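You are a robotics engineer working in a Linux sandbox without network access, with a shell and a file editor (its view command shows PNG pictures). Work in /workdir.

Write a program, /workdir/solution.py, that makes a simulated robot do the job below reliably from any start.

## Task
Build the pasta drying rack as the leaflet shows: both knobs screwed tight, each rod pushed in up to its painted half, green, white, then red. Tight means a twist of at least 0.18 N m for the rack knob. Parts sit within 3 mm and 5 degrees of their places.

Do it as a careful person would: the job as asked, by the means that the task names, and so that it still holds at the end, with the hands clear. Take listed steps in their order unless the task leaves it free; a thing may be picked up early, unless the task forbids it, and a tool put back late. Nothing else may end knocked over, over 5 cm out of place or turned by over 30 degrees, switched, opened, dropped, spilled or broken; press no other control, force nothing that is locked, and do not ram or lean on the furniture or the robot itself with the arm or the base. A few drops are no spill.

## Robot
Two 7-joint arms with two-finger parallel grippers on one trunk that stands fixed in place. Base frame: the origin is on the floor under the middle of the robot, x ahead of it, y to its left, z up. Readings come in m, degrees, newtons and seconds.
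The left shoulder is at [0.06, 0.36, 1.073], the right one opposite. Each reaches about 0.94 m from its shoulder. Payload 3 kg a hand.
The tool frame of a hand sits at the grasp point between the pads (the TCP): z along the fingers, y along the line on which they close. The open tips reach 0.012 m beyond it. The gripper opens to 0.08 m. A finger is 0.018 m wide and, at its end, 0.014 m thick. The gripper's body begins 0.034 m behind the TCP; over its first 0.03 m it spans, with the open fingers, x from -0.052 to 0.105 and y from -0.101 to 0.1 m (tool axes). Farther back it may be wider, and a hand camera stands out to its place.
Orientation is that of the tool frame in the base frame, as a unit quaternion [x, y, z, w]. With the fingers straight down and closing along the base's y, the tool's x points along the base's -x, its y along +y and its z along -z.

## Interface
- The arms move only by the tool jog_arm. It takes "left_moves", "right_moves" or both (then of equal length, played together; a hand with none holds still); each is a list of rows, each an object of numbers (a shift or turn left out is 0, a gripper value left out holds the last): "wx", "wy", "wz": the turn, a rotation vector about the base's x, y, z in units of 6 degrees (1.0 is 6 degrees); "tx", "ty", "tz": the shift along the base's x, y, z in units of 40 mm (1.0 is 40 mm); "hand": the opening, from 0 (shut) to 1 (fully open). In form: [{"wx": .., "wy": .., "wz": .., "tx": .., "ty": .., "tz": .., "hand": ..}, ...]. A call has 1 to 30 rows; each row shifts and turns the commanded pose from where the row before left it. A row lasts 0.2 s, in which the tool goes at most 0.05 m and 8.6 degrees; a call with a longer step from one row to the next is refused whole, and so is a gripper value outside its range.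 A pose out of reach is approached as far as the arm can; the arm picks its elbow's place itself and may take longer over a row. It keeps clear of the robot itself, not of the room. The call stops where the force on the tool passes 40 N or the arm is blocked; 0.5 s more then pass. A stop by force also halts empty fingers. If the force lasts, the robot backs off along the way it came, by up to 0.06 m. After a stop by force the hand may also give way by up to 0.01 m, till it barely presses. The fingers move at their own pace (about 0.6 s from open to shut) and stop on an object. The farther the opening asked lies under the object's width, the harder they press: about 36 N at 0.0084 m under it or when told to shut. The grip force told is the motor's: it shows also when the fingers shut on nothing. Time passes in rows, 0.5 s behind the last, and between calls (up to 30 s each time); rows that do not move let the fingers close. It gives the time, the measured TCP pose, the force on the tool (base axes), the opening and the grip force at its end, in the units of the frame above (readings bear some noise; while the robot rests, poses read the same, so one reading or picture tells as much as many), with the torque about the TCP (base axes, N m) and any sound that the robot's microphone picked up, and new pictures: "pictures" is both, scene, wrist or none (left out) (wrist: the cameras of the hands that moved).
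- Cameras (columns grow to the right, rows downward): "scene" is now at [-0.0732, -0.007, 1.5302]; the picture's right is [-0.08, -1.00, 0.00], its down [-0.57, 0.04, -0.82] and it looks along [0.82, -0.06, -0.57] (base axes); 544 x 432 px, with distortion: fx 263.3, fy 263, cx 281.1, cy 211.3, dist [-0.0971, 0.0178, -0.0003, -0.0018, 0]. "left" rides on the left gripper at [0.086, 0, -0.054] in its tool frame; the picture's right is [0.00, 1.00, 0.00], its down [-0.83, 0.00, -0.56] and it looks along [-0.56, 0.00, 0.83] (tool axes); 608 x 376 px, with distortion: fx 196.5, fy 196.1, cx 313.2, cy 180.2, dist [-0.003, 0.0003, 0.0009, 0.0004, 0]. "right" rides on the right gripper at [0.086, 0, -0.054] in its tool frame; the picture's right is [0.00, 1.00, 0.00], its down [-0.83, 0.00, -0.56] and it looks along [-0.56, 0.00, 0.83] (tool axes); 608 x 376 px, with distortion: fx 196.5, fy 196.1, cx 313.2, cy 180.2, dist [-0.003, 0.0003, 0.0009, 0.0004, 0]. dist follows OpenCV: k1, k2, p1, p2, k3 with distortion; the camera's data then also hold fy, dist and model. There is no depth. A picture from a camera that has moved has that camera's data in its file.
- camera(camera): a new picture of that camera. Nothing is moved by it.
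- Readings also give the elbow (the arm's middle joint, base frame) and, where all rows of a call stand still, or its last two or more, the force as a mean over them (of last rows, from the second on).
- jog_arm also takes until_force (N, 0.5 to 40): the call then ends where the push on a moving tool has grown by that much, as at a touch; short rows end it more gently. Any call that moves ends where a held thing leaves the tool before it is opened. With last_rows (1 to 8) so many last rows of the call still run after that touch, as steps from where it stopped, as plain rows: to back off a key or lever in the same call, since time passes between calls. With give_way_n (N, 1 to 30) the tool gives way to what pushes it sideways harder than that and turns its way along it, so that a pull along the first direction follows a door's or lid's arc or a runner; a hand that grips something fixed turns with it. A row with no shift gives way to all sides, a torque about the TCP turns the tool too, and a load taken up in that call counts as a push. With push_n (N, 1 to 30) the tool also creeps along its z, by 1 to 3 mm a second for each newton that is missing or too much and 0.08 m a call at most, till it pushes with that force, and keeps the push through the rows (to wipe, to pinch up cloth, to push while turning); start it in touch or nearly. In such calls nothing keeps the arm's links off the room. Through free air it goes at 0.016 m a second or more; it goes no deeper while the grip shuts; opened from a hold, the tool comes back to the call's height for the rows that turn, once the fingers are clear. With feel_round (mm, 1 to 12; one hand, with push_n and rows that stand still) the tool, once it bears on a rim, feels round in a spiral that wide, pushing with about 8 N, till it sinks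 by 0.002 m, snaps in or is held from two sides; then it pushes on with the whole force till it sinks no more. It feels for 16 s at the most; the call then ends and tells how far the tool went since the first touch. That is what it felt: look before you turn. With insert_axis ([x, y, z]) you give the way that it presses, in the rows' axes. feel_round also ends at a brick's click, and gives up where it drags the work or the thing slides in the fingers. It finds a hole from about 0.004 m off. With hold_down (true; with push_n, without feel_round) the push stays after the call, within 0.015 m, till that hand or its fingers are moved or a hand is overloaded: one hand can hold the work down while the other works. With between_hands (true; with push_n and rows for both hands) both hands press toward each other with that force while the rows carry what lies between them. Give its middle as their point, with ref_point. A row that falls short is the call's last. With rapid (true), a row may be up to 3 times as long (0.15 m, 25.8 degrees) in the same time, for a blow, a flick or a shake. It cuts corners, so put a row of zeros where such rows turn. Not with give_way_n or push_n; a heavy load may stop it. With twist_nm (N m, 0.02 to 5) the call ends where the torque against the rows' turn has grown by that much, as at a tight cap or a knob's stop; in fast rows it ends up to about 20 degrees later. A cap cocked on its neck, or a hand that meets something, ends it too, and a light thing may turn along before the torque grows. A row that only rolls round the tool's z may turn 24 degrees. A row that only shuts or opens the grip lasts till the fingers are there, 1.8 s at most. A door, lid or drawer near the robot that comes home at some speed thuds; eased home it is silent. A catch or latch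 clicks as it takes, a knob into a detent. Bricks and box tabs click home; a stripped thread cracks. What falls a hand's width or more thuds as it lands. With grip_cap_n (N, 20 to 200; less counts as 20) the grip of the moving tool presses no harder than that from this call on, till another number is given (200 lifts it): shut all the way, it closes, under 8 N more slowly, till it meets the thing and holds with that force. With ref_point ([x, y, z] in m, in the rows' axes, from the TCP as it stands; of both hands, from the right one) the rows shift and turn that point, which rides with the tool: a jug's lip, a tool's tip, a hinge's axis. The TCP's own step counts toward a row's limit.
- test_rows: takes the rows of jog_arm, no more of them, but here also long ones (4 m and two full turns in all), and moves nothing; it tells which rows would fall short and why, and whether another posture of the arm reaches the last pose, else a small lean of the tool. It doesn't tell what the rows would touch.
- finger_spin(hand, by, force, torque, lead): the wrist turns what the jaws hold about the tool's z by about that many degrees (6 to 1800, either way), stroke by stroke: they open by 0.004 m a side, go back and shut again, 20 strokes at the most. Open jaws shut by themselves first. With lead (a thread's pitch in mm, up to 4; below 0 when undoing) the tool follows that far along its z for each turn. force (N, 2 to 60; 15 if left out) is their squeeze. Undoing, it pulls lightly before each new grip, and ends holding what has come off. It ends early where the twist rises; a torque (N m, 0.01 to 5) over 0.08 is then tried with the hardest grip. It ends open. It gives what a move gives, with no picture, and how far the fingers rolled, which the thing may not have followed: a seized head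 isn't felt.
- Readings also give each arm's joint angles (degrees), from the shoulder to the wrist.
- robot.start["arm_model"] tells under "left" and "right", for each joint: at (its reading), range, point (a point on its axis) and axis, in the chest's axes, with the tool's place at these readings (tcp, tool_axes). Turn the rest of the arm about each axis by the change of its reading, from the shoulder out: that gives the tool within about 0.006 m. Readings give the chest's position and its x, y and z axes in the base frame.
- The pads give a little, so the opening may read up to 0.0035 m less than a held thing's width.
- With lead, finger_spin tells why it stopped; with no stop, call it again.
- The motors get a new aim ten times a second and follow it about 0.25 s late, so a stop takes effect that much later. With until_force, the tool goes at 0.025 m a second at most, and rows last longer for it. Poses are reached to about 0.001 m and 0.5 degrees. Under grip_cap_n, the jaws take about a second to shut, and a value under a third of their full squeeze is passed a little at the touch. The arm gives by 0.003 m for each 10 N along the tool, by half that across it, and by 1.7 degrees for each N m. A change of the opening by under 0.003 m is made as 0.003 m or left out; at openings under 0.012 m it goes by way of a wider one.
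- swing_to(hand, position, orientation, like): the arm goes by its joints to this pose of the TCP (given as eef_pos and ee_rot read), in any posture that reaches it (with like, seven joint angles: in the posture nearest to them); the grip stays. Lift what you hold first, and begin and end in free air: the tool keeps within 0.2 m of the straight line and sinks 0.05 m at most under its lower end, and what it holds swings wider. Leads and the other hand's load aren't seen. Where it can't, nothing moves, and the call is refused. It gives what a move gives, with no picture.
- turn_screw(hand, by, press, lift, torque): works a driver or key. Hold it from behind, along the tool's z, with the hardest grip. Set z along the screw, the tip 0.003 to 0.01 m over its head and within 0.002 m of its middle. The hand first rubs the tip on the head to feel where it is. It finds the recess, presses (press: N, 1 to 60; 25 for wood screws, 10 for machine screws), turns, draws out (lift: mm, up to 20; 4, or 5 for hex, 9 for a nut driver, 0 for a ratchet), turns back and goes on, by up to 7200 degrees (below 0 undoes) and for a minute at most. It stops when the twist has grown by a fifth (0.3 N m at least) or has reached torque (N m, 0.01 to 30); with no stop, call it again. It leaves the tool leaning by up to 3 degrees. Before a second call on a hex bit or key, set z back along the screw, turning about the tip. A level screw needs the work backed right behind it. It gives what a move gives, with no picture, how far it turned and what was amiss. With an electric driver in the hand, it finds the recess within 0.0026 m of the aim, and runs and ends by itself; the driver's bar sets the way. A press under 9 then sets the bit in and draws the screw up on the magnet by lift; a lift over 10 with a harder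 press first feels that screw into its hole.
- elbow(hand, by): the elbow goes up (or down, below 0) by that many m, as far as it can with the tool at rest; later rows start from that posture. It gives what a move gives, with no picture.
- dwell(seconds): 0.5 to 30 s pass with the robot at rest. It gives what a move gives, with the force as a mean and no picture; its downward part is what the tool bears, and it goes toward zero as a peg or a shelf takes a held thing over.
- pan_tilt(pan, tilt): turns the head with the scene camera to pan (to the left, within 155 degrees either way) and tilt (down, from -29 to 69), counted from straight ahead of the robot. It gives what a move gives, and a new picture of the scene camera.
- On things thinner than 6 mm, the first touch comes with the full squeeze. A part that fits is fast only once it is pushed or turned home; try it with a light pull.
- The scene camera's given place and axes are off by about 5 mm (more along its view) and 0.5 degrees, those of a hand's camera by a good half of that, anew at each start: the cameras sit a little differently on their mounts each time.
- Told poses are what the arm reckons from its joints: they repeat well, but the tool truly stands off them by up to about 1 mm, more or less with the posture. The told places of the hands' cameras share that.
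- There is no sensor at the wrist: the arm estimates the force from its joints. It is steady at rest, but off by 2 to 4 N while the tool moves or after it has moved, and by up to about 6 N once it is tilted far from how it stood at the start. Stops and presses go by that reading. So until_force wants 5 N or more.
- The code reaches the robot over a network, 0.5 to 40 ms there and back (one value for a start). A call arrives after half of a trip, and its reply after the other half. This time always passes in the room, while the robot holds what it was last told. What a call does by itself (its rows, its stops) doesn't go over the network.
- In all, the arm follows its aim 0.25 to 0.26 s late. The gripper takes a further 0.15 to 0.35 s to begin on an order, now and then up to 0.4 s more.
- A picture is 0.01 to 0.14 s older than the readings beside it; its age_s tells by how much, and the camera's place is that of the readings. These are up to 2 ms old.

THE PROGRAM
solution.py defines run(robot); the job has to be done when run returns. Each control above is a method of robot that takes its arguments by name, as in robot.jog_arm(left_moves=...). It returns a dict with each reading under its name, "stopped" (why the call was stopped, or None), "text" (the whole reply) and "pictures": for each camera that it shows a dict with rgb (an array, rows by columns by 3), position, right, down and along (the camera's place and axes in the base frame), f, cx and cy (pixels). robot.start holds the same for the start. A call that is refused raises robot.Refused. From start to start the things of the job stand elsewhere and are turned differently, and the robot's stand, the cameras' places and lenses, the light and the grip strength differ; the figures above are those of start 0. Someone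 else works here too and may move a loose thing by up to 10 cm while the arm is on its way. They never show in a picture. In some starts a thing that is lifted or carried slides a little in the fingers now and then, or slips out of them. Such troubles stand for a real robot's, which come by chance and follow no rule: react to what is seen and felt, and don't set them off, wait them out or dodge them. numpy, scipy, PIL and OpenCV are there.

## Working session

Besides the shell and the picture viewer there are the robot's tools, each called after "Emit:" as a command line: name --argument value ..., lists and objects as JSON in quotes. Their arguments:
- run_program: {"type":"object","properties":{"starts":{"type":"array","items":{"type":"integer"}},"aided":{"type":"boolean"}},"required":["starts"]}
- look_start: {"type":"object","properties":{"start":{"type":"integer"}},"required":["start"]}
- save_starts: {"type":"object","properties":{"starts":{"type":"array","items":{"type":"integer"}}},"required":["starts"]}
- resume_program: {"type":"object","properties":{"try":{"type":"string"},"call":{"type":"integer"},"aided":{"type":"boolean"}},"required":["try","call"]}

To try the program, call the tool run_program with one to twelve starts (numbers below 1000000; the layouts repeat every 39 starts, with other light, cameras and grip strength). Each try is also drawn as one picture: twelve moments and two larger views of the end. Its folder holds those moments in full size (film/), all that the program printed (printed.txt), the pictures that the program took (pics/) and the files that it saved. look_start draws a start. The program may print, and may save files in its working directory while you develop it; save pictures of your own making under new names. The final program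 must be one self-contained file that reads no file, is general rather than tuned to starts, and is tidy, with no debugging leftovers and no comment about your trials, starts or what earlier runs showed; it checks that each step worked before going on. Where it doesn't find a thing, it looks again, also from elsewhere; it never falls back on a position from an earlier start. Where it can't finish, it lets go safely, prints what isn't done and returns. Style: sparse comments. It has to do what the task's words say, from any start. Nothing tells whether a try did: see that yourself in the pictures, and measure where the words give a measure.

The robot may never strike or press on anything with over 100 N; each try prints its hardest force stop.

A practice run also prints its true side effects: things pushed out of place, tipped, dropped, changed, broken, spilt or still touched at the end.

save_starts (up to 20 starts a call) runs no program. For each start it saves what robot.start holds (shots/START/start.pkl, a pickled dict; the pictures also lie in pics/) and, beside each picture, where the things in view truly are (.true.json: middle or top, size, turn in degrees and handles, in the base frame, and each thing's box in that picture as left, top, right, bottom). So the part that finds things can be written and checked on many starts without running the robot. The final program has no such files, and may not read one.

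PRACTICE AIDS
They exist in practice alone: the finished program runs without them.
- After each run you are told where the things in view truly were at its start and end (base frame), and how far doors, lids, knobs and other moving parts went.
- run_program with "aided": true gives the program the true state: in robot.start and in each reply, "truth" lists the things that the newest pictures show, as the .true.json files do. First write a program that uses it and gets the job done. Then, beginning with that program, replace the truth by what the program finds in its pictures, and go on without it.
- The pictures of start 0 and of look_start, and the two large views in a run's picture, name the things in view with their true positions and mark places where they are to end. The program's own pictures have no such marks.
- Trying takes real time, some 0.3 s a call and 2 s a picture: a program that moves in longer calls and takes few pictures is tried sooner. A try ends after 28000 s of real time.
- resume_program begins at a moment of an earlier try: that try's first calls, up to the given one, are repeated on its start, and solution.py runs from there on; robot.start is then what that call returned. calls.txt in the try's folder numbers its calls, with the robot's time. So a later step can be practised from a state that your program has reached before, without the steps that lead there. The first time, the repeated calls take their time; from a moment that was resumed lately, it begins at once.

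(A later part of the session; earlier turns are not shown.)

Emit:
run_program --starts '[0,1,2,4,7,9,13,16]' --aided true

```text
start 0: the program crashed; ended at 434 s after 318 calls; force stops 0; side effects: none; picture: runs/010_start0/film.png
truly, at the start (base frame, m): rack post middle [0.739, 0.298, 0.89], turned -90.0 degrees; rack post middle [0.811, 0.298, 0.89], turned -90.0 degrees; rack rail middle [0.682, 0.033, 0.797], turned -90.0 degrees; green drying rod middle [0.715, -0.21, 0.79], turned -91.0 degrees; green drying rod middle [0.712, -0.352, 0.79], turned -91.0 degrees; white drying rod middle [0.715, -0.174, 0.79], turned -91.0 degrees; white drying rod middle [0.714, -0.282, 0.79], turned -91.0 degrees; white drying rod middle [0.712, -0.39, 0.79], turned -91.0 degrees; red drying rod middle [0.714, -0.246, 0.79], turned -91.0 degrees; red drying rod middle [0.713, -0.318, 0.79], turned -91.0 degrees; rack knob middle [0.66, 0.378, 0.807], turned -90.0 degrees; rack knob middle [0.66, 0.298, 0.807], turned -90.0 degrees; rail board middle [0.682, 0.033, 0.771], turned -90.0 degrees; pasta rack base middle [0.82, 0.033, 0.779], turned -90.0 degrees; post board middle [0.735, 0.353, 0.783], turned -90.0 degrees; rod board middle [0.714, -0.281, 0.774], turned -91.0 degrees
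truly, at the end (base frame, m): rack post middle [0.814, -0.103, 0.881], turned -92.0 degrees; rack post middle [0.819, 0.177, 0.881], turned -91.0 degrees; rack rail middle [0.816, 0.037, 0.973], turned -91.0 degrees; green drying rod middle [0.715, -0.21, 0.79], turned -91.0 degrees; green drying rod middle [0.712, -0.352, 0.79], turned -91.0 degrees; white drying rod middle [0.715, -0.174, 0.79], turned -91.0 degrees; white drying rod middle [0.714, -0.282, 0.79], turned -91.0 degrees; white drying rod middle [0.712, -0.39, 0.79], turned -91.0 degrees; red drying rod middle [0.714, -0.246, 0.79], turned -91.0 degrees; red drying rod middle [0.713, -0.318, 0.79], turned -91.0 degrees; rack knob middle [0.814, -0.103, 1.001], turned -102.0 degrees; rack knob middle [0.763, -0.058, 0.798], turned -144.0 degrees; pasta rack base middle [0.816, 0.037, 0.779], turned -91.0 degrees; rail board middle [0.68, 0.033, 0.771], turned -91.0 degrees; pasta rack leaflet middle [1.045, 0.033, 0.893], turned -90.0 degrees; rod board middle [0.714, -0.281, 0.774], turned -91.0 degrees
Traceback (most recent call last):
  File "solution.py", line 245, in run
    step(knob, -1, off([0, 1], [0, 1.2, 2]), False); step(knob, 1, off([0, 1], [1.2, 2, 3]), rng.random() < 0.6)
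    ~~~~^^^^^^^^^^^^^^^^^^^^^^^^^^^^^^^^^^^^^^^^^^^
  File "solution.py", line 235, in step
    try: return f(b, *a)
                ~^^^^^^^
  File "solution.py", line 185, in knob
    if np.linalg.norm(q - s) > 0.03: raise Lost()
                                     ^^^^^^^^^^^^
<run_path>.Lost

start 1: the program ran to its end; ended at 734 s after 557 calls; force stops 0; side effects: none; picture: runs/010_start1/film.png
truly, at the start (base frame, m): rack post middle [0.739, 0.298, 0.89], turned -90.0 degrees; rack post middle [0.811, 0.298, 0.89], turned -90.0 degrees; rack rail middle [0.682, 0.033, 0.797], turned -90.0 degrees; green drying rod middle [0.727, -0.205, 0.79], turned -89.0 degrees; green drying rod middle [0.729, -0.346, 0.79], turned -89.0 degrees; white drying rod middle [0.727, -0.169, 0.79], turned -89.0 degrees; white drying rod middle [0.728, -0.277, 0.79], turned -89.0 degrees; white drying rod middle [0.73, -0.385, 0.79], turned -89.0 degrees; red drying rod middle [0.728, -0.241, 0.79], turned -89.0 degrees; red drying rod middle [0.729, -0.313, 0.79], turned -89.0 degrees; rack knob middle [0.66, 0.378, 0.807], turned -90.0 degrees; rack knob middle [0.66, 0.298, 0.807], turned -90.0 degrees; post board middle [0.735, 0.353, 0.783], turned -90.0 degrees; rail board middle [0.682, 0.033, 0.771], turned -90.0 degrees; pasta rack base middle [0.82, 0.033, 0.779], turned -90.0 degrees; rod board middle [0.728, -0.276, 0.774], turned -89.0 degrees
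truly, at the end (base frame, m): rack post middle [0.818, -0.105, 0.881], turned -92.0 degrees; rack post middle [0.82, 0.174, 0.881], turned -91.0 degrees; rack rail middle [0.819, 0.035, 0.973], turned -90.0 degrees; green drying rod middle [0.819, 0.14, 0.973], turned -89.0 degrees; green drying rod middle [0.819, 0.105, 0.973], turned -90.0 degrees; white drying rod middle [0.819, 0.07, 0.973], turned -89.0 degrees; white drying rod middle [0.819, 0.035, 0.973], turned -89.0 degrees; white drying rod middle [0.819, 0.0, 0.973], turned -89.0 degrees; red drying rod middle [0.819, -0.035, 0.973], turned -89.0 degrees; red drying rod middle [0.818, -0.07, 0.973], turned -90.0 degrees; rack knob middle [0.818, -0.105, 1.001], turned -82.0 degrees; rack knob middle [0.82, 0.174, 1.001], turned -46.0 degrees; post board middle [0.735, 0.353, 0.783], turned -90.0 degrees; rod board middle [0.728, -0.278, 0.774], turned -89.0 degrees

start 2: the program crashed; ended at 262 s after 170 calls; force stops 0; side effects: none; picture: runs/010_start2/film.png
truly, at the start (base frame, m): rack post middle [0.739, 0.498, 0.89], turned -90.0 degrees; rack post middle [0.811, 0.498, 0.89], turned -90.0 degrees; rack rail middle [0.682, 0.233, 0.797], turned -90.0 degrees; green drying rod middle [0.735, -0.016, 0.79], turned -90.0 degrees; green drying rod middle [0.735, -0.158, 0.79], turned -90.0 degrees; white drying rod middle [0.735, 0.02, 0.79], turned -90.0 degrees; white drying rod middle [0.735, -0.088, 0.79], turned -90.0 degrees; white drying rod middle [0.735, -0.196, 0.79], turned -90.0 degrees; red drying rod middle [0.735, -0.052, 0.79], turned -90.0 degrees; red drying rod middle [0.735, -0.124, 0.79], turned -90.0 degrees; rack knob middle [0.66, 0.578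, 0.807], turned -90.0 degrees; rack knob middle [0.66, 0.498, 0.807], turned -90.0 degrees; rod board middle [0.735, -0.087, 0.774], turned -90.0 degrees; rail board middle [0.682, 0.233, 0.771], turned -90.0 degrees
truly, at the end (base frame, m): rack post middle [0.829, 0.096, 0.881], turned -89.0 degrees; rack post middle [0.817, 0.376, 0.881], turned -88.0 degrees; rack rail middle [0.823, 0.236, 0.973], turned -88.0 degrees; green drying rod middle [0.735, -0.016, 0.79], turned -90.0 degrees; green drying rod middle [0.735, -0.158, 0.79], turned -90.0 degrees; white drying rod middle [0.735, 0.02, 0.79], turned -90.0 degrees; white drying rod middle [0.735, -0.088, 0.79], turned -90.0 degrees; white drying rod middle [0.735, -0.196, 0.79], turned -90.0 degrees; red drying rod middle [0.735, -0.052, 0.79], turned -90.0 degrees; red drying rod middle [0.735, -0.124, 0.79], turned -90.0 degrees; rack knob middle [0.829, 0.096, 1.001], turned -15.0 degrees; rack knob middle [0.741, 0.151, 0.776], turned -3.0 degrees; pasta rack base middle [0.823, 0.236, 0.779], turned -88.0 degrees; rail board middle [0.682, 0.233, 0.771], turned -90.0 degrees; rod board middle [0.735, -0.087, 0.774], turned -90.0 degrees; pasta rack leaflet middle [1.051, 0.233, 0.893], turned -90.0 degrees
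Traceback (most recent call last):
  File "solution.py", line 245, in run
    step(knob, -1, off([0, 1], [0, 1.2, 2]), False); step(knob, 1, off([0, 1], [1.2, 2, 3]), rng.random() < 0.6)
    ~~~~^^^^^^^^^^^^^^^^^^^^^^^^^^^^^^^^^^^^^^^^^^^
  File "solution.py", line 235, in step
    try: return f(b, *a)
                ~^^^^^^^
  File "solution.py", line 185, in knob
    if np.linalg.norm(q - s) > 0.03: raise Lost()
                                     ^^^^^^^^^^^^
<run_path>.Lost

start 4: the program crashed; ended at 1108 s after 984 calls; force stops 0; side effects: none; picture: runs/010_start4/film.png
truly, at the start (base frame, m): rack post middle [0.739, 0.398, 0.89], turned -90.0 degrees; rack post middle [0.811, 0.398, 0.89], turned -90.0 degrees; rack rail middle [0.682, 0.133, 0.797], turned -90.0 degrees; green drying rod middle [0.735, -0.116, 0.79], turned -90.0 degrees; green drying rod middle [0.735, -0.258, 0.79], turned -90.0 degrees; white drying rod middle [0.735, -0.08, 0.79], turned -90.0 degrees; white drying rod middle [0.735, -0.188, 0.79], turned -90.0 degrees; white drying rod middle [0.735, -0.296, 0.79], turned -90.0 degrees; red drying rod middle [0.735, -0.152, 0.79], turned -90.0 degrees; red drying rod middle [0.735, -0.224, 0.79], turned -90.0 degrees; rack knob middle [0.66, 0.478, 0.807], turned -90.0 degrees; rack knob middle [0.66, 0.398, 0.807], turned -90.0 degrees; rail board middle [0.682, 0.133, 0.771], turned -90.0 degrees; pasta rack base middle [0.82, 0.133, 0.779], turned -90.0 degrees; rod board middle [0.735, -0.187, 0.774], turned -90.0 degrees; post board middle [0.735, 0.453, 0.783], turned -90.0 degrees
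truly, at the end (base frame, m): rack post middle [0.76, -0.014, 0.881], turned -108.0 degrees; rack post middle [0.843, 0.254, 0.881], turned -108.0 degrees; rack rail middle [0.801, 0.121, 0.973], turned -107.0 degrees; green drying rod middle [0.735, -0.116, 0.79], turned -90.0 degrees; green drying rod middle [0.735, -0.258, 0.79], turned -90.0 degrees; white drying rod middle [0.735, -0.08, 0.79], turned -90.0 degrees; white drying rod middle [0.735, -0.188, 0.79], turned -90.0 degrees; white drying rod middle [0.735, -0.296, 0.79], turned -90.0 degrees; red drying rod middle [0.735, -0.152, 0.79], turned -90.0 degrees; red drying rod middle [0.735, -0.224, 0.79], turned -90.0 degrees; rack knob middle [0.76, -0.014, 1.001], turned 176.0 degrees; rack knob middle [0.843, 0.254, 1.001], turned -79.0 degrees; post board middle [0.735, 0.453, 0.783], turned -90.0 degrees; rail board middle [0.665, 0.137, 0.771], turned -97.0 degrees; pasta rack base middle [0.802, 0.12, 0.779], turned -107.0 degrees
Traceback (most recent call last):
  File "solution.py", line 245, in run
    step(knob, -1, off([0, 1], [0, 1.2, 2]), False); step(knob, 1, off([0, 1], [1.2, 2, 3]), rng.random() < 0.6)
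                                                     ~~~~^^^^^^^^^^^^^^^^^^^^^^^^^^^^^^^^^^^^^^^^^^^^^^^^^^^^^^^
  File "solution.py", line 235, in step
    try: return f(b, *a)
                ~^^^^^^^
  File "solution.py", line 155, in knob
    t = min([t for t in b.all('knob') if t['centre'][2] < 0.9], key=lambda t: t['centre'][1] * side); q = np.array(t['centre'])
ValueError: min() iterable argument is empty

start 7: the program ran to its end; ended at 910 s after 674 calls; force stops 0; side effects: none; picture: runs/010_start7/film.png
truly, at the start (base frame, m): rack post middle [0.789, 0.298, 0.89], turned -90.0 degrees; rack post middle [0.861, 0.298, 0.89], turned -90.0 degrees; rack rail middle [0.732, 0.033, 0.797], turned -90.0 degrees; green drying rod middle [0.808, -0.21, 0.79], turned -89.0 degrees; green drying rod middle [0.809, -0.352, 0.79], turned -89.0 degrees; white drying rod middle [0.807, -0.174, 0.79], turned -89.0 degrees; white drying rod middle [0.808, -0.282, 0.79], turned -89.0 degrees; white drying rod middle [0.81, -0.39, 0.79], turned -89.0 degrees; red drying rod middle [0.808, -0.246, 0.79], turned -89.0 degrees; red drying rod middle [0.809, -0.318, 0.79], turned -89.0 degrees; rack knob middle [0.71, 0.378, 0.807], turned -90.0 degrees; rack knob middle [0.71, 0.298, 0.807], turned -90.0 degrees; post board middle [0.785, 0.353, 0.783], turned -90.0 degrees; rod board middle [0.808, -0.281, 0.774], turned -89.0 degrees; rail board middle [0.732, 0.033, 0.771], turned -90.0 degrees
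truly, at the end (base frame, m): rack post middle [0.85, -0.079, 0.881], turned -113.0 degrees; rack post middle [0.956, 0.18, 0.881], turned -112.0 degrees; rack rail middle [0.903, 0.051, 0.973], turned -112.0 degrees; green drying rod middle [0.84, 0.172, 0.786], turned 82.0 degrees; green drying rod middle [0.771, -0.001, 0.767], turned 178.0 degrees; white drying rod middle [0.907, 0.086, 0.789], turned -111.0 degrees; white drying rod middle [0.834, 0.031, 0.797], turned -9.0 degrees; white drying rod middle [0.813, -0.387, 0.79], turned -90.0 degrees; red drying rod middle [0.876, -0.014, 0.973], turned -110.0 degrees; red drying rod middle [0.863, -0.047, 0.973], turned -111.0 degrees; rack knob middle [0.85, -0.079, 1.001], turned -110.0 degrees; rack knob middle [0.956, 0.18, 1.001], turned -33.0 degrees

start 9: the program crashed; ended at 111 s after 96 calls; force stops 0; side effects: none; picture: runs/010_start9/film.png
truly, at the start (base frame, m): rack post middle [0.78, 0.345, 0.89], turned -89.0 degrees; rack post middle [0.852, 0.346, 0.89], turned -89.0 degrees; rack rail middle [0.732, 0.083, 0.797], turned -90.0 degrees; green drying rod middle [0.769, -0.158, 0.79], turned -88.0 degrees; green drying rod middle [0.773, -0.3, 0.79], turned -88.0 degrees; white drying rod middle [0.768, -0.122, 0.79], turned -88.0 degrees; white drying rod middle [0.771, -0.23, 0.79], turned -88.0 degrees; white drying rod middle [0.774, -0.338, 0.79], turned -88.0 degrees; red drying rod middle [0.77, -0.194, 0.79], turned -88.0 degrees; red drying rod middle [0.772, -0.266, 0.79], turned -88.0 degrees; rack knob middle [0.699, 0.423, 0.807], turned -89.0 degrees; rack knob middle [0.701, 0.343, 0.807], turned -89.0 degrees; rail board middle [0.732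, 0.083, 0.771], turned -90.0 degrees; rod board middle [0.771, -0.229, 0.774], turned -88.0 degrees; post board middle [0.774, 0.399, 0.783], turned -89.0 degrees; pasta rack base middle [0.87, 0.083, 0.779], turned -90.0 degrees
truly, at the end (base frame, m): rack post middle [0.908, -0.009, 0.796], turned -58.0 degrees; rack post middle [0.808, 0.225, 0.882], turned -82.0 degrees; rack rail middle [0.828, 0.085, 0.962], turned -82.0 degrees; green drying rod middle [0.769, -0.158, 0.79], turned -88.0 degrees; green drying rod middle [0.773, -0.3, 0.79], turned -88.0 degrees; white drying rod middle [0.768, -0.122, 0.79], turned -88.0 degrees; white drying rod middle [0.771, -0.23, 0.79], turned -88.0 degrees; white drying rod middle [0.774, -0.338, 0.79], turned -88.0 degrees; red drying rod middle [0.77, -0.194, 0.79], turned -88.0 degrees; red drying rod middle [0.772, -0.266, 0.79], turned -88.0 degrees; rack knob middle [0.849, -0.053, 0.98], turned -115.0 degrees; pasta rack base middle [0.828, 0.088, 0.779], turned -82.0 degrees; pasta rack leaflet middle [1.097, 0.083, 0.893], turned -89.0 degrees; rail board middle [0.712, 0.082, 0.771], turned -84.0 degrees; rod board middle [0.771, -0.229, 0.774], turned -88.0 degrees
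Traceback (most recent call last):
  File "solution.py", line 245, in run
    step(knob, -1, off([0, 1], [0, 1.2, 2]), False); step(knob, 1, off([0, 1], [1.2, 2, 3]), rng.random() < 0.6)
    ~~~~^^^^^^^^^^^^^^^^^^^^^^^^^^^^^^^^^^^^^^^^^^^
  File "solution.py", line 235, in step
    try: return f(b, *a)
                ~^^^^^^^
  File "solution.py", line 185, in knob
    if np.linalg.norm(q - s) > 0.03: raise Lost()
                                     ^^^^^^^^^^^^
<run_path>.Lost

start 13: the program crashed; ended at 78 s after 89 calls; force stops 0; side effects: none; picture: runs/010_start13/film.png
truly, at the start (base frame, m): rack post middle [0.724, 0.445, 0.89], turned -88.0 degrees; rack post middle [0.796, 0.447, 0.89], turned -88.0 degrees; rack rail middle [0.682, 0.183, 0.797], turned -90.0 degrees; green drying rod middle [0.735, -0.066, 0.79], turned -90.0 degrees; green drying rod middle [0.735, -0.208, 0.79], turned -90.0 degrees; white drying rod middle [0.735, -0.03, 0.79], turned -90.0 degrees; white drying rod middle [0.735, -0.138, 0.79], turned -90.0 degrees; white drying rod middle [0.735, -0.246, 0.79], turned -90.0 degrees; red drying rod middle [0.735, -0.102, 0.79], turned -90.0 degrees; red drying rod middle [0.735, -0.174, 0.79], turned -90.0 degrees; rack knob middle [0.642, 0.523, 0.807], turned -88.0 degrees; rack knob middle [0.645, 0.443, 0.807], turned -88.0 degrees; rod board middle [0.735, -0.137, 0.774], turned -90.0 degrees; rail board middle [0.682, 0.183, 0.771], turned -90.0 degrees; pasta rack base middle [0.82, 0.183, 0.779], turned -90.0 degrees; post board middle [0.718, 0.5, 0.783], turned -88.0 degrees
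truly, at the end (base frame, m): rack post middle [0.886, 0.08, 0.794], turned -14.0 degrees; rack post middle [0.82, 0.323, 0.881], turned -90.0 degrees; rack rail middle [0.682, 0.183, 0.797], turned -90.0 degrees; green drying rod middle [0.735, -0.066, 0.79], turned -90.0 degrees; green drying rod middle [0.735, -0.208, 0.79], turned -90.0 degrees; white drying rod middle [0.735, -0.03, 0.79], turned -90.0 degrees; white drying rod middle [0.735, -0.138, 0.79], turned -90.0 degrees; white drying rod middle [0.735, -0.246, 0.79], turned -90.0 degrees; red drying rod middle [0.735, -0.102, 0.79], turned -90.0 degrees; red drying rod middle [0.735, -0.174, 0.79], turned -90.0 degrees; rack knob middle [0.734, 0.307, 0.774], turned -77.0 degrees; rack knob middle [0.645, 0.443, 0.807], turned -88.0 degrees; rail board middle [0.682, 0.183, 0.771], turned -90.0 degrees; pasta rack base middle [0.82, 0.183, 0.779], turned -90.0 degrees; post board middle [0.718, 0.5, 0.783], turned -88.0 degrees; pasta rack leaflet middle [1.082, 0.183, 0.893], turned -88.0 degrees
Traceback (most recent call last):
  File "solution.py", line 245, in run
    step(knob, -1, off([0, 1], [0, 1.2, 2]), False); step(knob, 1, off([0, 1], [1.2, 2, 3]), rng.random() < 0.6)
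    ~~~~^^^^^^^^^^^^^^^^^^^^^^^^^^^^^^^^^^^^^^^^^^^
  File "solution.py", line 235, in step
    try: return f(b, *a)
                ~^^^^^^^
  File "solution.py", line 185, in knob
    if np.linalg.norm(q - s) > 0.03: raise Lost()
                                     ^^^^^^^^^^^^
<run_path>.Lost

start 16: the program crashed; ended at 1391 s after 1289 calls; force stops 0; side effects: none; picture: runs/010_start16/film.png
truly, at the start (base frame, m): rack post middle [0.789, 0.448, 0.89], turned -90.0 degrees; rack post middle [0.861, 0.448, 0.89], turned -90.0 degrees; rack rail middle [0.732, 0.183, 0.797], turned -90.0 degrees; green drying rod middle [0.767, -0.06, 0.79], turned -92.0 degrees; green drying rod middle [0.762, -0.202, 0.79], turned -92.0 degrees; white drying rod middle [0.768, -0.024, 0.79], turned -92.0 degrees; white drying rod middle [0.764, -0.132, 0.79], turned -92.0 degrees; white drying rod middle [0.761, -0.24, 0.79], turned -92.0 degrees; red drying rod middle [0.765, -0.096, 0.79], turned -92.0 degrees; red drying rod middle [0.763, -0.168, 0.79], turned -92.0 degrees; rack knob middle [0.71, 0.528, 0.807], turned -90.0 degrees; rack knob middle [0.71, 0.448, 0.807], turned -90.0 degrees; rail board middle [0.732, 0.183, 0.771], turned -90.0 degrees
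truly, at the end (base frame, m): rack post middle [0.793, 0.05, 0.881], turned -117.0 degrees; rack post middle [0.915, 0.302, 0.881], turned -117.0 degrees; rack rail middle [0.854, 0.177, 0.973], turned -116.0 degrees; green drying rod middle [0.767, -0.06, 0.79], turned -92.0 degrees; green drying rod middle [0.762, -0.202, 0.79], turned -92.0 degrees; white drying rod middle [0.768, -0.024, 0.79], turned -92.0 degrees; white drying rod middle [0.764, -0.132, 0.79], turned -92.0 degrees; white drying rod middle [0.761, -0.24, 0.79], turned -92.0 degrees; red drying rod middle [0.765, -0.096, 0.79], turned -92.0 degrees; red drying rod middle [0.763, -0.168, 0.79], turned -92.0 degrees; rack knob middle [0.793, 0.05, 1.001], turned -95.0 degrees; rack knob middle [0.915, 0.302, 1.001], turned -53.0 degrees; post board middle [0.785, 0.503, 0.783], turned -90.0 degrees; rail board middle [0.707, 0.189, 0.771], turned -101.0 degrees; pasta rack base middle [0.854, 0.176, 0.779], turned -116.0 degrees
Traceback (most recent call last):
  File "solution.py", line 245, in run
    step(knob, -1, off([0, 1], [0, 1.2, 2]), False); step(knob, 1, off([0, 1], [1.2, 2, 3]), rng.random() < 0.6)
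                                                     ~~~~^^^^^^^^^^^^^^^^^^^^^^^^^^^^^^^^^^^^^^^^^^^^^^^^^^^^^^^
  File "solution.py", line 235, in step
    try: return f(b, *a)
                ~^^^^^^^
  File "solution.py", line 155, in knob
    t = min([t for t in b.all('knob') if t['centre'][2] < 0.9], key=lambda t: t['centre'][1] * side); q = np.array(t['centre'])
ValueError: min() iterable argument is empty
```

```bash
cd /workdir; ls; ls runs; ls runs/010_start1 | head -20; wc -l runs/010_start*/log.txt
```

```text
cam.py
kin.py
lay.py
mont.py
parts
pics
pr.sh
runs
shots
solution.py
start0
v
003_start1
004_start0
005_start0
006_start0
007_start0
008_start0
009_start0
009_start19
009_start4
010_start0
010_start1
010_start13
010_start16
010_start2
010_start4
010_start7
010_start9
calls.txt
film
film.png
log.txt
pics
printed.txt
snap_002.pkl
snap_004.pkl
snap_005.pkl
snap_008.pkl
snap_010.pkl
snap_012.pkl
snap_015.pkl
snap_018.pkl
snap_020.pkl
snap_027.pkl
snap_029.pkl
snap_031.pkl
snap_034.pkl
snap_037.pkl
   347 runs/010_start0/log.txt
   581 runs/010_start1/log.txt
    97 runs/010_start13/log.txt
  1312 runs/010_start16/log.txt
   195 runs/010_start2/log.txt
  1008 runs/010_start4/log.txt
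   710 runs/010_start7/log.txt
   103 runs/010_start9/log.txt
  4353 total
```

```bash
cd /workdir; cat parts/aid1.py
```

```text
import pickle
import numpy as np
import cv2
from scipy.spatial.transform import Rotation as Rot
DOWN = np.diag([-1.0, 1.0, -1.0])
X, Y, Z = np.eye(3)
SHOULDER = {'left': np.array([0.06, 0.36, 1.073]), 'right': np.array([0.06, -0.36, 1.073])}
PARK = {'left': np.array([0.5, 0.48, 1.1]), 'right': np.array([0.47, -0.42, 1.08])}
def rz(d): return Rot.from_euler('z', d, degrees=True).as_matrix()
def ry(d): return Rot.from_euler('y', d, degrees=True).as_matrix()
def rx(d): return Rot.from_euler('x', d, degrees=True).as_matrix()
def ori(lean=0, yaw=0, side=0): return rz(yaw) @ rx(side) @ ry(-lean) @ DOWN
def spare(h, p, R):
    v = p - 0.207 * R[:, 2] - SHOULDER[h]; a = v @ R[:, 2]
    return 0.716 - np.hypot(a, np.sqrt(v @ v - a * a) - 0.088)
def say(*a):
    with open('log.txt', 'a') as f: print(*a, file=f)
def fm(v, k=1): return '[' + ' '.join(('%.' + str(k) + 'f') % x for x in v) + ']'
class Lost(Exception): pass
class Bot:
    def __init__(s, robot):
        s.r = robot; s.last = robot.start; s.log = []; s.n = 0; s.T = {}
        s.cmd = {h: (s.pos(h), s.rot(h)) for h in ('left', 'right')}
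    def call(s, name, **kw):
        s.last = getattr(s.r, name)(**kw); s.n += 1
        return s.last
    def pos(s, h): return np.array(s.last[h + '_eef_pos'])
    def rot(s, h): return Rot.from_quat(s.last[h + '_ee_rot']).as_matrix()
    def go(s, h, *way, step=0.048, turn=8.4, hand=None, tag='', **kw):
        p0, R0 = s.cmd[h]; rows = []; poses = [(p0, R0)]
        for p, R in way:
            R = R0 if R is None else R; p = np.array(p, float)
            d = p - p0; w = Rot.from_matrix(R @ R0.T).as_rotvec(degrees=True)
            n = int(max(1, np.ceil(np.linalg.norm(d) / step), np.ceil(np.linalg.norm(w) / turn)))
            for i in range(1, n + 1):
                rows.append(dict(zip(['tx', 'ty', 'tz', 'wx', 'wy', 'wz'], map(float, np.r_[d / n / 0.04, w / n / 6]))))
                poses.append((p0 + d * i / n, Rot.from_rotvec(w * i / n, degrees=True).as_matrix() @ R0))
            p0, R0 = p, R
        if hand is not None: rows[0]['hand'] = hand
        ok = True
        for i in range(0, len(rows), 30):
            s.call('jog_arm', **{h + '_moves': rows[i:i + 30]}, **kw)
            if s.last['stopped'] or 'out of reach' in s.last['text']: ok = False; break
        s.cmd[h] = (p0, R0); s.show(h, tag)
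        if not ok:
            if "row's line" in s.last['text'] and 'until_force' in kw:
                a = poses[0][0]; u = (p0 - a) / np.linalg.norm(p0 - a)
                s.cmd[h] = (a + u * ((s.pos(h) - a) @ u), R0)
            else: s.cmd[h] = (s.pos(h), s.rot(h))
            if 'left the tool' in s.last['text']: raise Lost()
        return ok
    def show(s, h, tag=''):
        L = s.last; p, R = s.cmd[h]
        known = ('t:', 'left_', 'right_', 'chest', 'head', 'left joints allow', 'right joints allow')
        extra = ' | '.join(l for l in L['text'].split('\n') if not l.startswith(known))
        say(s.n, 't%.0f' % L['t'], h[0], tag, fm(s.pos(h) * 1000), 'e', fm((s.pos(h) - p) * 1000), fm(Rot.from_matrix(s.rot(h) @ R.T).as_rotvec(degrees=True)), 'F', fm(L[h + '_contact_force'], 0), 'Tz', L[h + '_wrist_torque'][2], 'o%.1f' % (L[h + '_opening'] * 1000), 'q', fm(L[h + '_joint angles'], 0), extra)
    def grip(s, h, v, **kw):
        s.call('jog_arm', **{h + '_moves': [{'hand': v}]}, **kw); s.show(h, 'grip')
    def snap(s, cam, tag=''):
        out = s.r.camera(camera=cam); s.n += 1
        p = dict(out['pictures'][cam]); p['cam'] = cam; p['tag'] = tag; p['n'] = s.n
        p['state'] = {k: v for k, v in s.last.items() if k not in ('pictures', 'arm_model', 'truth')}
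        p['truth'] = out['truth']
        p['png'] = cv2.imencode('.png', p.pop('rgb'))[1]
        pickle.dump(p, open('snap_%03d.pkl' % s.n, 'wb'))
        s.truth = out['truth']
        for t in s.truth: s.T[t['name']] = t
        return p
    def all(s, name): return [t for t in s.truth if name in t['name']]
    def near(s, name, p):
        t = min(s.all(name), key=lambda t: np.linalg.norm(np.array(t['centre']) - p))
        say('    ', t['name'], t['centre'], t['yaw'], t['tilt'], t['foot_top_z'])
        return np.array(t['centre']), t
def base(b):
    t = b.T['pasta rack base']; return np.array([*t['centre'][:2], 0]), t['yaw'] + 90
def survey(b):
    b.go('right', ([0.56, -0.25, 1.1], ori(0, 10)), tag='survey'); b.snap('right', 'survey')
    b.go('left', ([0.6, 0.2, 1.1], ori(0, 0)), tag='survey'); b.snap('left', 'survey'); b.snap('scene', 'survey')
    y = b.T['rack rail']['centre'][1]
    b.go('right', (PARK['right'], ori()))
    b.go('left', ([0.66, y + 0.05, 1.04], ori(10, -35))); b.snap('left', 'survey2')
    b.go('left', ([0.66, y, 0.98], ori(15, 0))); b.snap('left', 'base')
def drag(b):
    h = 'left'
    for k in range(3):
        c, yaw = base(b)
        if c[0] < 0.83: break
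        p = c + [-0.03, 0, 0.795]; R = ori(-32, -165)
        if k == 0: b.go(h, (p + [-0.1, 0, 0.25], ori(0, -80)), (p + [-0.07, 0, 0.22], ori(-20, -165)), hand=0)
        b.go(h, (p + 0.015 * Z, R)); b.snap(h, 'drag0')
        b.go(h, (p - 0.01 * Z, R), step=0.003, until_force=6, tag='touch')
        p = b.cmd[h][0] - (0.007 + 0.003 * k) * Z
        b.go(h, (p, R), tag='press')
        p = p + (0.824 - c[0]) * X
        b.go(h, (p, R), step=0.006, tag='drag')
        b.go(h, (p + 0.08 * Z, R)); b.snap(h, 'drag1'); b.near('base', c); b.near('rail board', c)
        if base(b)[0][0] < 0.83 or k == 2:
            b.go(h, (p + [-0.07, 0, 0.22], ori(-20, -165)), (p + [-0.1, 0, 0.25], ori(0, -80)), ([0.66, c[1], 1.0], ori(15)), hand=1); b.snap(h, 'base')
def post(b, side, off):
    h = 'left'
    loose = [t for t in b.all('rack post') if t['foot_top_z'][0] > 0.772 or t['tilt'] > 5]
    t = min(loose, key=lambda t: t['centre'][0]); q = np.array(t['centre'])
    for k in range(3):
        R = ori(47, t['yaw'] + 90); g = np.array([q[0], q[1], 0.956])
        b.go(h, (g + [-0.07, 0, 0.09], R), (g + [-0.04, 0, 0.045], R), hand=1); b.snap(h, 'post_pre')
        q2, t = b.near('rack post', q)
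        if np.linalg.norm(q2 - q) < 0.004: break
        q = q2
    b.go(h, (g, R), step=0.02); b.grip(h, 0); b.snap(h, 'post_grip')
    b.go(h, (g + 0.02 * Z, R), (g + 0.055 * Z, R), step=0.015, tag='lift')
    c, yaw = base(b); R = ori(47, yaw); s = c + rz(yaw) @ (0.14 * side * Y) + 0.947 * Z
    b.go(h, (g + [-0.02, -0.06, 0.06], R), (s + [-0.05, 0, 0.06], R)); b.snap(h, 'post_carry')
    b.go(h, (s + 0.04 * Z, R)); b.snap(h, 'post_hover')
    c, yaw = base(b); R = ori(47, yaw); s = c + rz(yaw) @ (0.14 * side * Y) + 0.947 * Z
    q, t = b.near('rack post', s)
    for o in (off, 0 * off):
        b.go(h, (s + 0.037 * Z + o, R), tag='off %s' % o)
        b.go(h, (s - 0.006 * Z + o, R), step=0.004, until_force=6, tag='insert')
        if b.pos(h)[2] < 0.952: break
    b.grip(h, 1); b.go(h, (s + [-0.05, 0, 0.05], R), (s + [-0.12, 0, 0.1], ori(30, -0))); b.snap(h, 'post_done'); b.near('rack post', s); b.near('base', s)
    b.go(h, ([0.68, c[1] + 0.18, 1.08], ori(20))); b.snap(h, 'overview')
def rail(b, off):
    h = 'left'
    q, t = b.near('rack rail', np.zeros(3))
    b.go(h, ([q[0] - 0.04, q[1], 0.97], ori(0))); b.snap(h, 'rail_pre'); q, t = b.near('rack rail', q)
    yaw = t['yaw'] + 90; R = ori(-35, 90 + yaw); g = q + rz(yaw) @ (0.0175 * Y); g[2] = 0.806
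    b.go(h, (g + 0.15 * Z, ori(0, 90)), (g + 0.07 * Z, R), hand=0.6); b.snap(h, 'rail_pre2'); b.near('rack rail', q)
    b.go(h, (g, R), step=0.02); b.grip(h, 0); b.snap(h, 'rail_grip')
    c, yaw = base(b); s = c + rz(yaw) @ (0.0175 * Y) + 0.982 * Z
    b.go(h, (g + 0.04 * Z, R), step=0.01, tag='lift'); R = ori(-35, 90 + yaw)
    b.go(h, (g + 0.23 * Z, R), (s + 0.047 * Z, R)); b.snap(h, 'rail_hover')
    b.go('right', (c + [-0.09, -0.25, 1.04], ori(35, 35))); b.snap('right', 'rail_hover'); b.near('rack rail', s)
    for o in (off, 0 * off):
        b.go(h, (s + 0.044 * Z + o, R), tag='off %s' % o)
        b.go(h, (s - 0.006 * Z + o, R), step=0.004, until_force=6, tag='insert')
        if b.pos(h)[2] < 0.988: break
    b.grip(h, 0.6); b.go(h, (s + [-0.01, 0.01, 0.06], R), (s + [-0.15, 0.1, 0.09], ori(0, 45)), (s + [-0.2, 0.2, 0.09], ori(0))); b.snap('right', 'rail_done'); b.near('rack rail', s); b.near('base', s)
    b.go('right', (PARK['right'], ori()))
def stroke_range(p, side, yaw0):
    az = np.degrees(np.arctan2(p[1] - 0.36, p[0] - 0.06)); best = None
    for lean in (0, 15, 25, 35, 45):
        def ok(a): return spare('left', p, ori(lean, a)) > 0.005 and (lean <= 25 or side * (a - yaw0) < 55)
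        lim = (80, 170) if lean == 0 else (80, 80)
        hi = lo = az
        if not ok(az): continue
        while hi < az + lim[0] and ok(hi + 2): hi += 2
        while lo > az - lim[1] and ok(lo - 2): lo -= 2
        if best is None or hi - lo > best[1] - best[2] + 8: best = (lean, hi, lo)
    return best
def knob(b, side, off, hard):
    h = 'left'; c, yaw = base(b); s = c + rz(yaw) @ (0.14 * side * Y) + 1.0135 * Z
    lean, hi, lo = stroke_range(s, side, yaw); say('range', lean, hi, lo)
    l0 = min(lean, 35); az = np.degrees(np.arctan2(s[1] - 0.36, s[0] - 0.06))
    b.go(h, ([0.6, c[1] + 0.3, 1.07], ori(0)), ([0.62, c[1] + 0.3, 0.95], ori(0)), hand=0.7); b.snap(h, 'knob_look')
    t = min([t for t in b.all('knob') if t['centre'][2] < 0.9], key=lambda t: t['centre'][1] * side); q = np.array(t['centre'])
    R = ori(l0, -25 if l0 else 0)
    for k in range(3):
        g = np.array([q[0], q[1], 0.812])
        b.go(h, (g + 0.05 * Z, R)); b.snap(h, 'knob_pre'); q2, t = b.near('knob', q)
        if np.linalg.norm(q2 - q) < 0.004: break
        q = q2
    b.go(h, (g, R), step=0.02); b.grip(h, 0, grip_cap_n=200); b.snap(h, 'knob_grip')
    b.go(h, (g + 0.03 * Z, R), step=0.01, tag='lift')
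    a0 = hi if lean == l0 else az + 22; R1 = ori(l0, a0)
    b.go(h, (g + 0.24 * Z, R), (s + [-0.05, 0, 0.03], ori(l0, az))); b.snap(h, 'knob_carry')
    b.go(h, (s + 0.008 * Z, ori(l0, az))); b.snap(h, 'knob_hover'); b.near('knob', s); b.near('base', s)
    b.go(h, (s + 0.005 * Z + off, R1), tag='off %s' % off); b.snap(h, 'knob_hover2')
    b.go(h, (s - 0.006 * Z + off, R1), step=0.002, until_force=5, tag='touch')
    p = s.copy(); p[2] = b.cmd[h][0][2]; done = 0; first = True
    while done < 3000:
        l, a, e = (lean, hi, lo) if not first or lean == l0 else (l0, a0, az - 22)
        if not first:
            b.go(h, *[(p, ori(l, x)) for x in np.linspace(cur, a, 3)[1:]], turn=23 if lean == 0 else 20, rapid=lean > 0, tag='back'); b.grip(h, 0)
        first = False
        p1 = p - Z * 0.00125 * (a - e) / 360
        ok = b.go(h, ((p + p1) / 2, ori(l, (a + e) / 2)), (p1, ori(l, e)), turn=16 if lean == 0 else 8.4, twist_nm=0.3, tag='stroke %d' % done)
        w = Rot.from_matrix(b.rot(h) @ ori(l, (a + e) / 2).T).as_rotvec(degrees=True)[2]; cur = (a + e) / 2 + w
        done += a - cur; p = p - Z * 0.00125 * (a - cur) / 360
        if not ok:
            t1 = b.last['left_wrist_torque'][2]
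            b.snap(h, 'knob_turn'); q, t = b.near('knob', s)
            if t['foot_top_z'][0] < 0.9885 and t1 > 0.15: break
        b.grip(h, 0.58)
        if int(done / 500) != int((done - a + cur) / 500) or done < 200: b.snap(h, 'knob_turn'); q, t = b.near('knob', s); b.near('base', s)
        if np.linalg.norm(q - s) > 0.03: raise Lost()
    say('done', done)
    b.grip(h, 0.58); b.go(h, (p, ori(lean, (cur + hi) / 2)), (p, ori(lean, hi))); b.grip(h, 0, grip_cap_n=200 if hard else 20)
    for k in range(1, 9):
        b.go(h, (p, ori(lean, hi - 5 * k)), tag='tight')
        if k % 4 == 0: b.snap(h, 'knob_tight'); b.near('knob', s); b.near('base', s)
    b.grip(h, 0.7, grip_cap_n=200); b.go(h, (p + [-0.02, 0, 0.04], None), (p + [-0.15, 0.05, 0.06], ori(20))); b.snap(h, 'knob_done'); b.near('knob', s); b.near('base', s)
def rod(b, colour, k, off):
    c, yaw = base(b); u = rz(yaw) @ X; hole = c + rz(yaw) @ [-0.013, 0.105 - 0.035 * k, 0.973]
    best = None
    for t in b.rods:
        if colour not in t['name']: continue
        q = np.array(t['centre']); ry_ = t['yaw'] + 90; v = rz(ry_) @ X
        for h in ('right', 'left'):
            for gd in (0.055, 0.07, 0.088):
                for s0 in ((0,) if h == 'right' else (0, -14)):
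                    for s1 in ((0, 20, 40, 55) if h == 'right' else (0,)):
                        m = min(spare(h, q - v * (0.013 + gd), ori(20, ry_, s0)), spare(h, hole - u * gd, ori(20, yaw, s1)))
                        sc = min(m, 0.025) - 0.003 * (h == 'left') - 0.05 * gd - 0.00005 * (s1 - s0) + 0.01 * q[1]
                        if best is None or sc > best[0]: best = (sc, m, t, h, gd, s0, s1)
    sc, m, t, h, gd, s0, s1 = best; q = np.array(t['centre']); say('rod', colour, k, h, 'spare %.3f' % m, gd, s0, s1)
    o = 'left' if h == 'right' else 'right'
    if np.linalg.norm(b.cmd[o][0] - PARK[o]) > 0.01: b.go(o, (PARK[o], ori()))
    for i in range(3):
        ry_ = t['yaw'] + 90; v = rz(ry_) @ X; R = ori(20, ry_, s0); up = rz(ry_) @ rx(s0) @ Z
        g = q - v * (0.013 + gd) + 0.0035 * up
        if i == 0: b.go(h, ([0.6, b.cmd[h][0][1], 1.03], None), ([0.6, g[1], 0.95], R), (g + 0.07 * up, R), hand=0.29)
        else: b.go(h, (g + 0.07 * up, R))
        b.snap(h, 'rod_pre'); q2, t = b.near(colour, q)
        if np.linalg.norm(q2 - q) < 0.002: break
        q = q2
    b.go(h, (g, R), step=0.02); b.grip(h, 0); b.snap(h, 'rod_grip')
    b.go(h, (g + 0.04 * Z, R), step=0.012, tag='lift'); b.snap(h, 'rod_lift')
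    b.rods = [t for t in b.all('drying rod') if t['centre'][2] < 0.8]
    R = ori(20, yaw, s1); up = rz(yaw) @ rx(s1) @ Z; e = hole - u * gd + 0.0035 * up
    w = e - u * 0.141
    b.go(h, ([w[0] - 0.05, g[1], 0.93], None), (w + [-0.03, 0, 0.045], R), (w, R)); b.snap(h, 'rod_hover')
    q, t = b.near(colour, hole - u * 0.128); qr, t = b.near('rack rail', hole)
    for o in (off, 0 * off):
        b.go(h, (w + o, R), tag='off %s' % o)
        b.go(h, (w + o + u * 0.028, R), step=0.005, tag='enter'); b.snap(h, 'rod_enter'); q2, t = b.near('rack rail', hole)
        if np.linalg.norm(q2 - qr) < 0.004: break
    b.go(h, (e - u * 0.012, R), step=0.02); b.go(h, (e + u * 0.002, R), step=0.005, tag='home'); b.grip(h, 0.25)
    b.go(h, (e + 0.04 * up, R), (e + 0.06 * Z - 0.06 * u, ori(20, yaw, s1 / 2)), step=0.03, hand=0.25); b.snap(h, 'rod_done'); b.near(colour, hole); b.near('rack rail', hole)
def run(robot):
    b = Bot(robot); rng = np.random.default_rng(int(abs(robot.start['left_eef_pos'][0]) * 1e4))
    def off(ax, sizes): return np.eye(3)[rng.choice(ax)] * rng.choice(sizes) * rng.choice([-1, 1]) / 1000
    def step(f, *a):
        for k in range(2):
            say('==', f.__name__, a)
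            try: return f(b, *a)
            except Lost:
                h = min(('left', 'right'), key=lambda h: b.last[h + '_opening']); say('LOST', h)
                b.snap(h, 'lost'); b.go(h, (b.cmd[h][0] + 0.1 * Z, None), hand=1); b.snap(h, 'lost'); b.snap('scene', 'lost')
                for t in b.truth: say('      ', t['name'], t['centre'], t['yaw'], t['tilt'])
                if any(t['tilt'] > 10 for t in b.truth if 'rod' not in t['name']): raise
                b.rods = [t for t in b.all('drying rod') if t['centre'][2] < 0.82]
    survey(b); drag(b)
    step(post, -1, off([0, 1], [1.5, 2.5, 3.5])); step(post, 1, off([0, 1], [1.5, 2.5, 3.5]))
    step(rail, off([0, 1], [1.5, 2.5, 3.5]))
    step(knob, -1, off([0, 1], [0, 1.2, 2]), False); step(knob, 1, off([0, 1], [1.2, 2, 3]), rng.random() < 0.6)
    b.go('left', (PARK['left'], ori())); b.go('right', ([0.58, base(b)[0][1] - 0.3, 1.0], ori())); b.snap('right', 'rods')
    b.rods = b.all('drying rod')
    for k, colour in enumerate(['green'] * 2 + ['white'] * 3 + ['red'] * 2): step(rod, colour, k, off([1, 2], [0, 1.5, 2.5, 3.5]))
    b.go('right', (PARK['right'], ori())); b.snap('scene', 'end')
```

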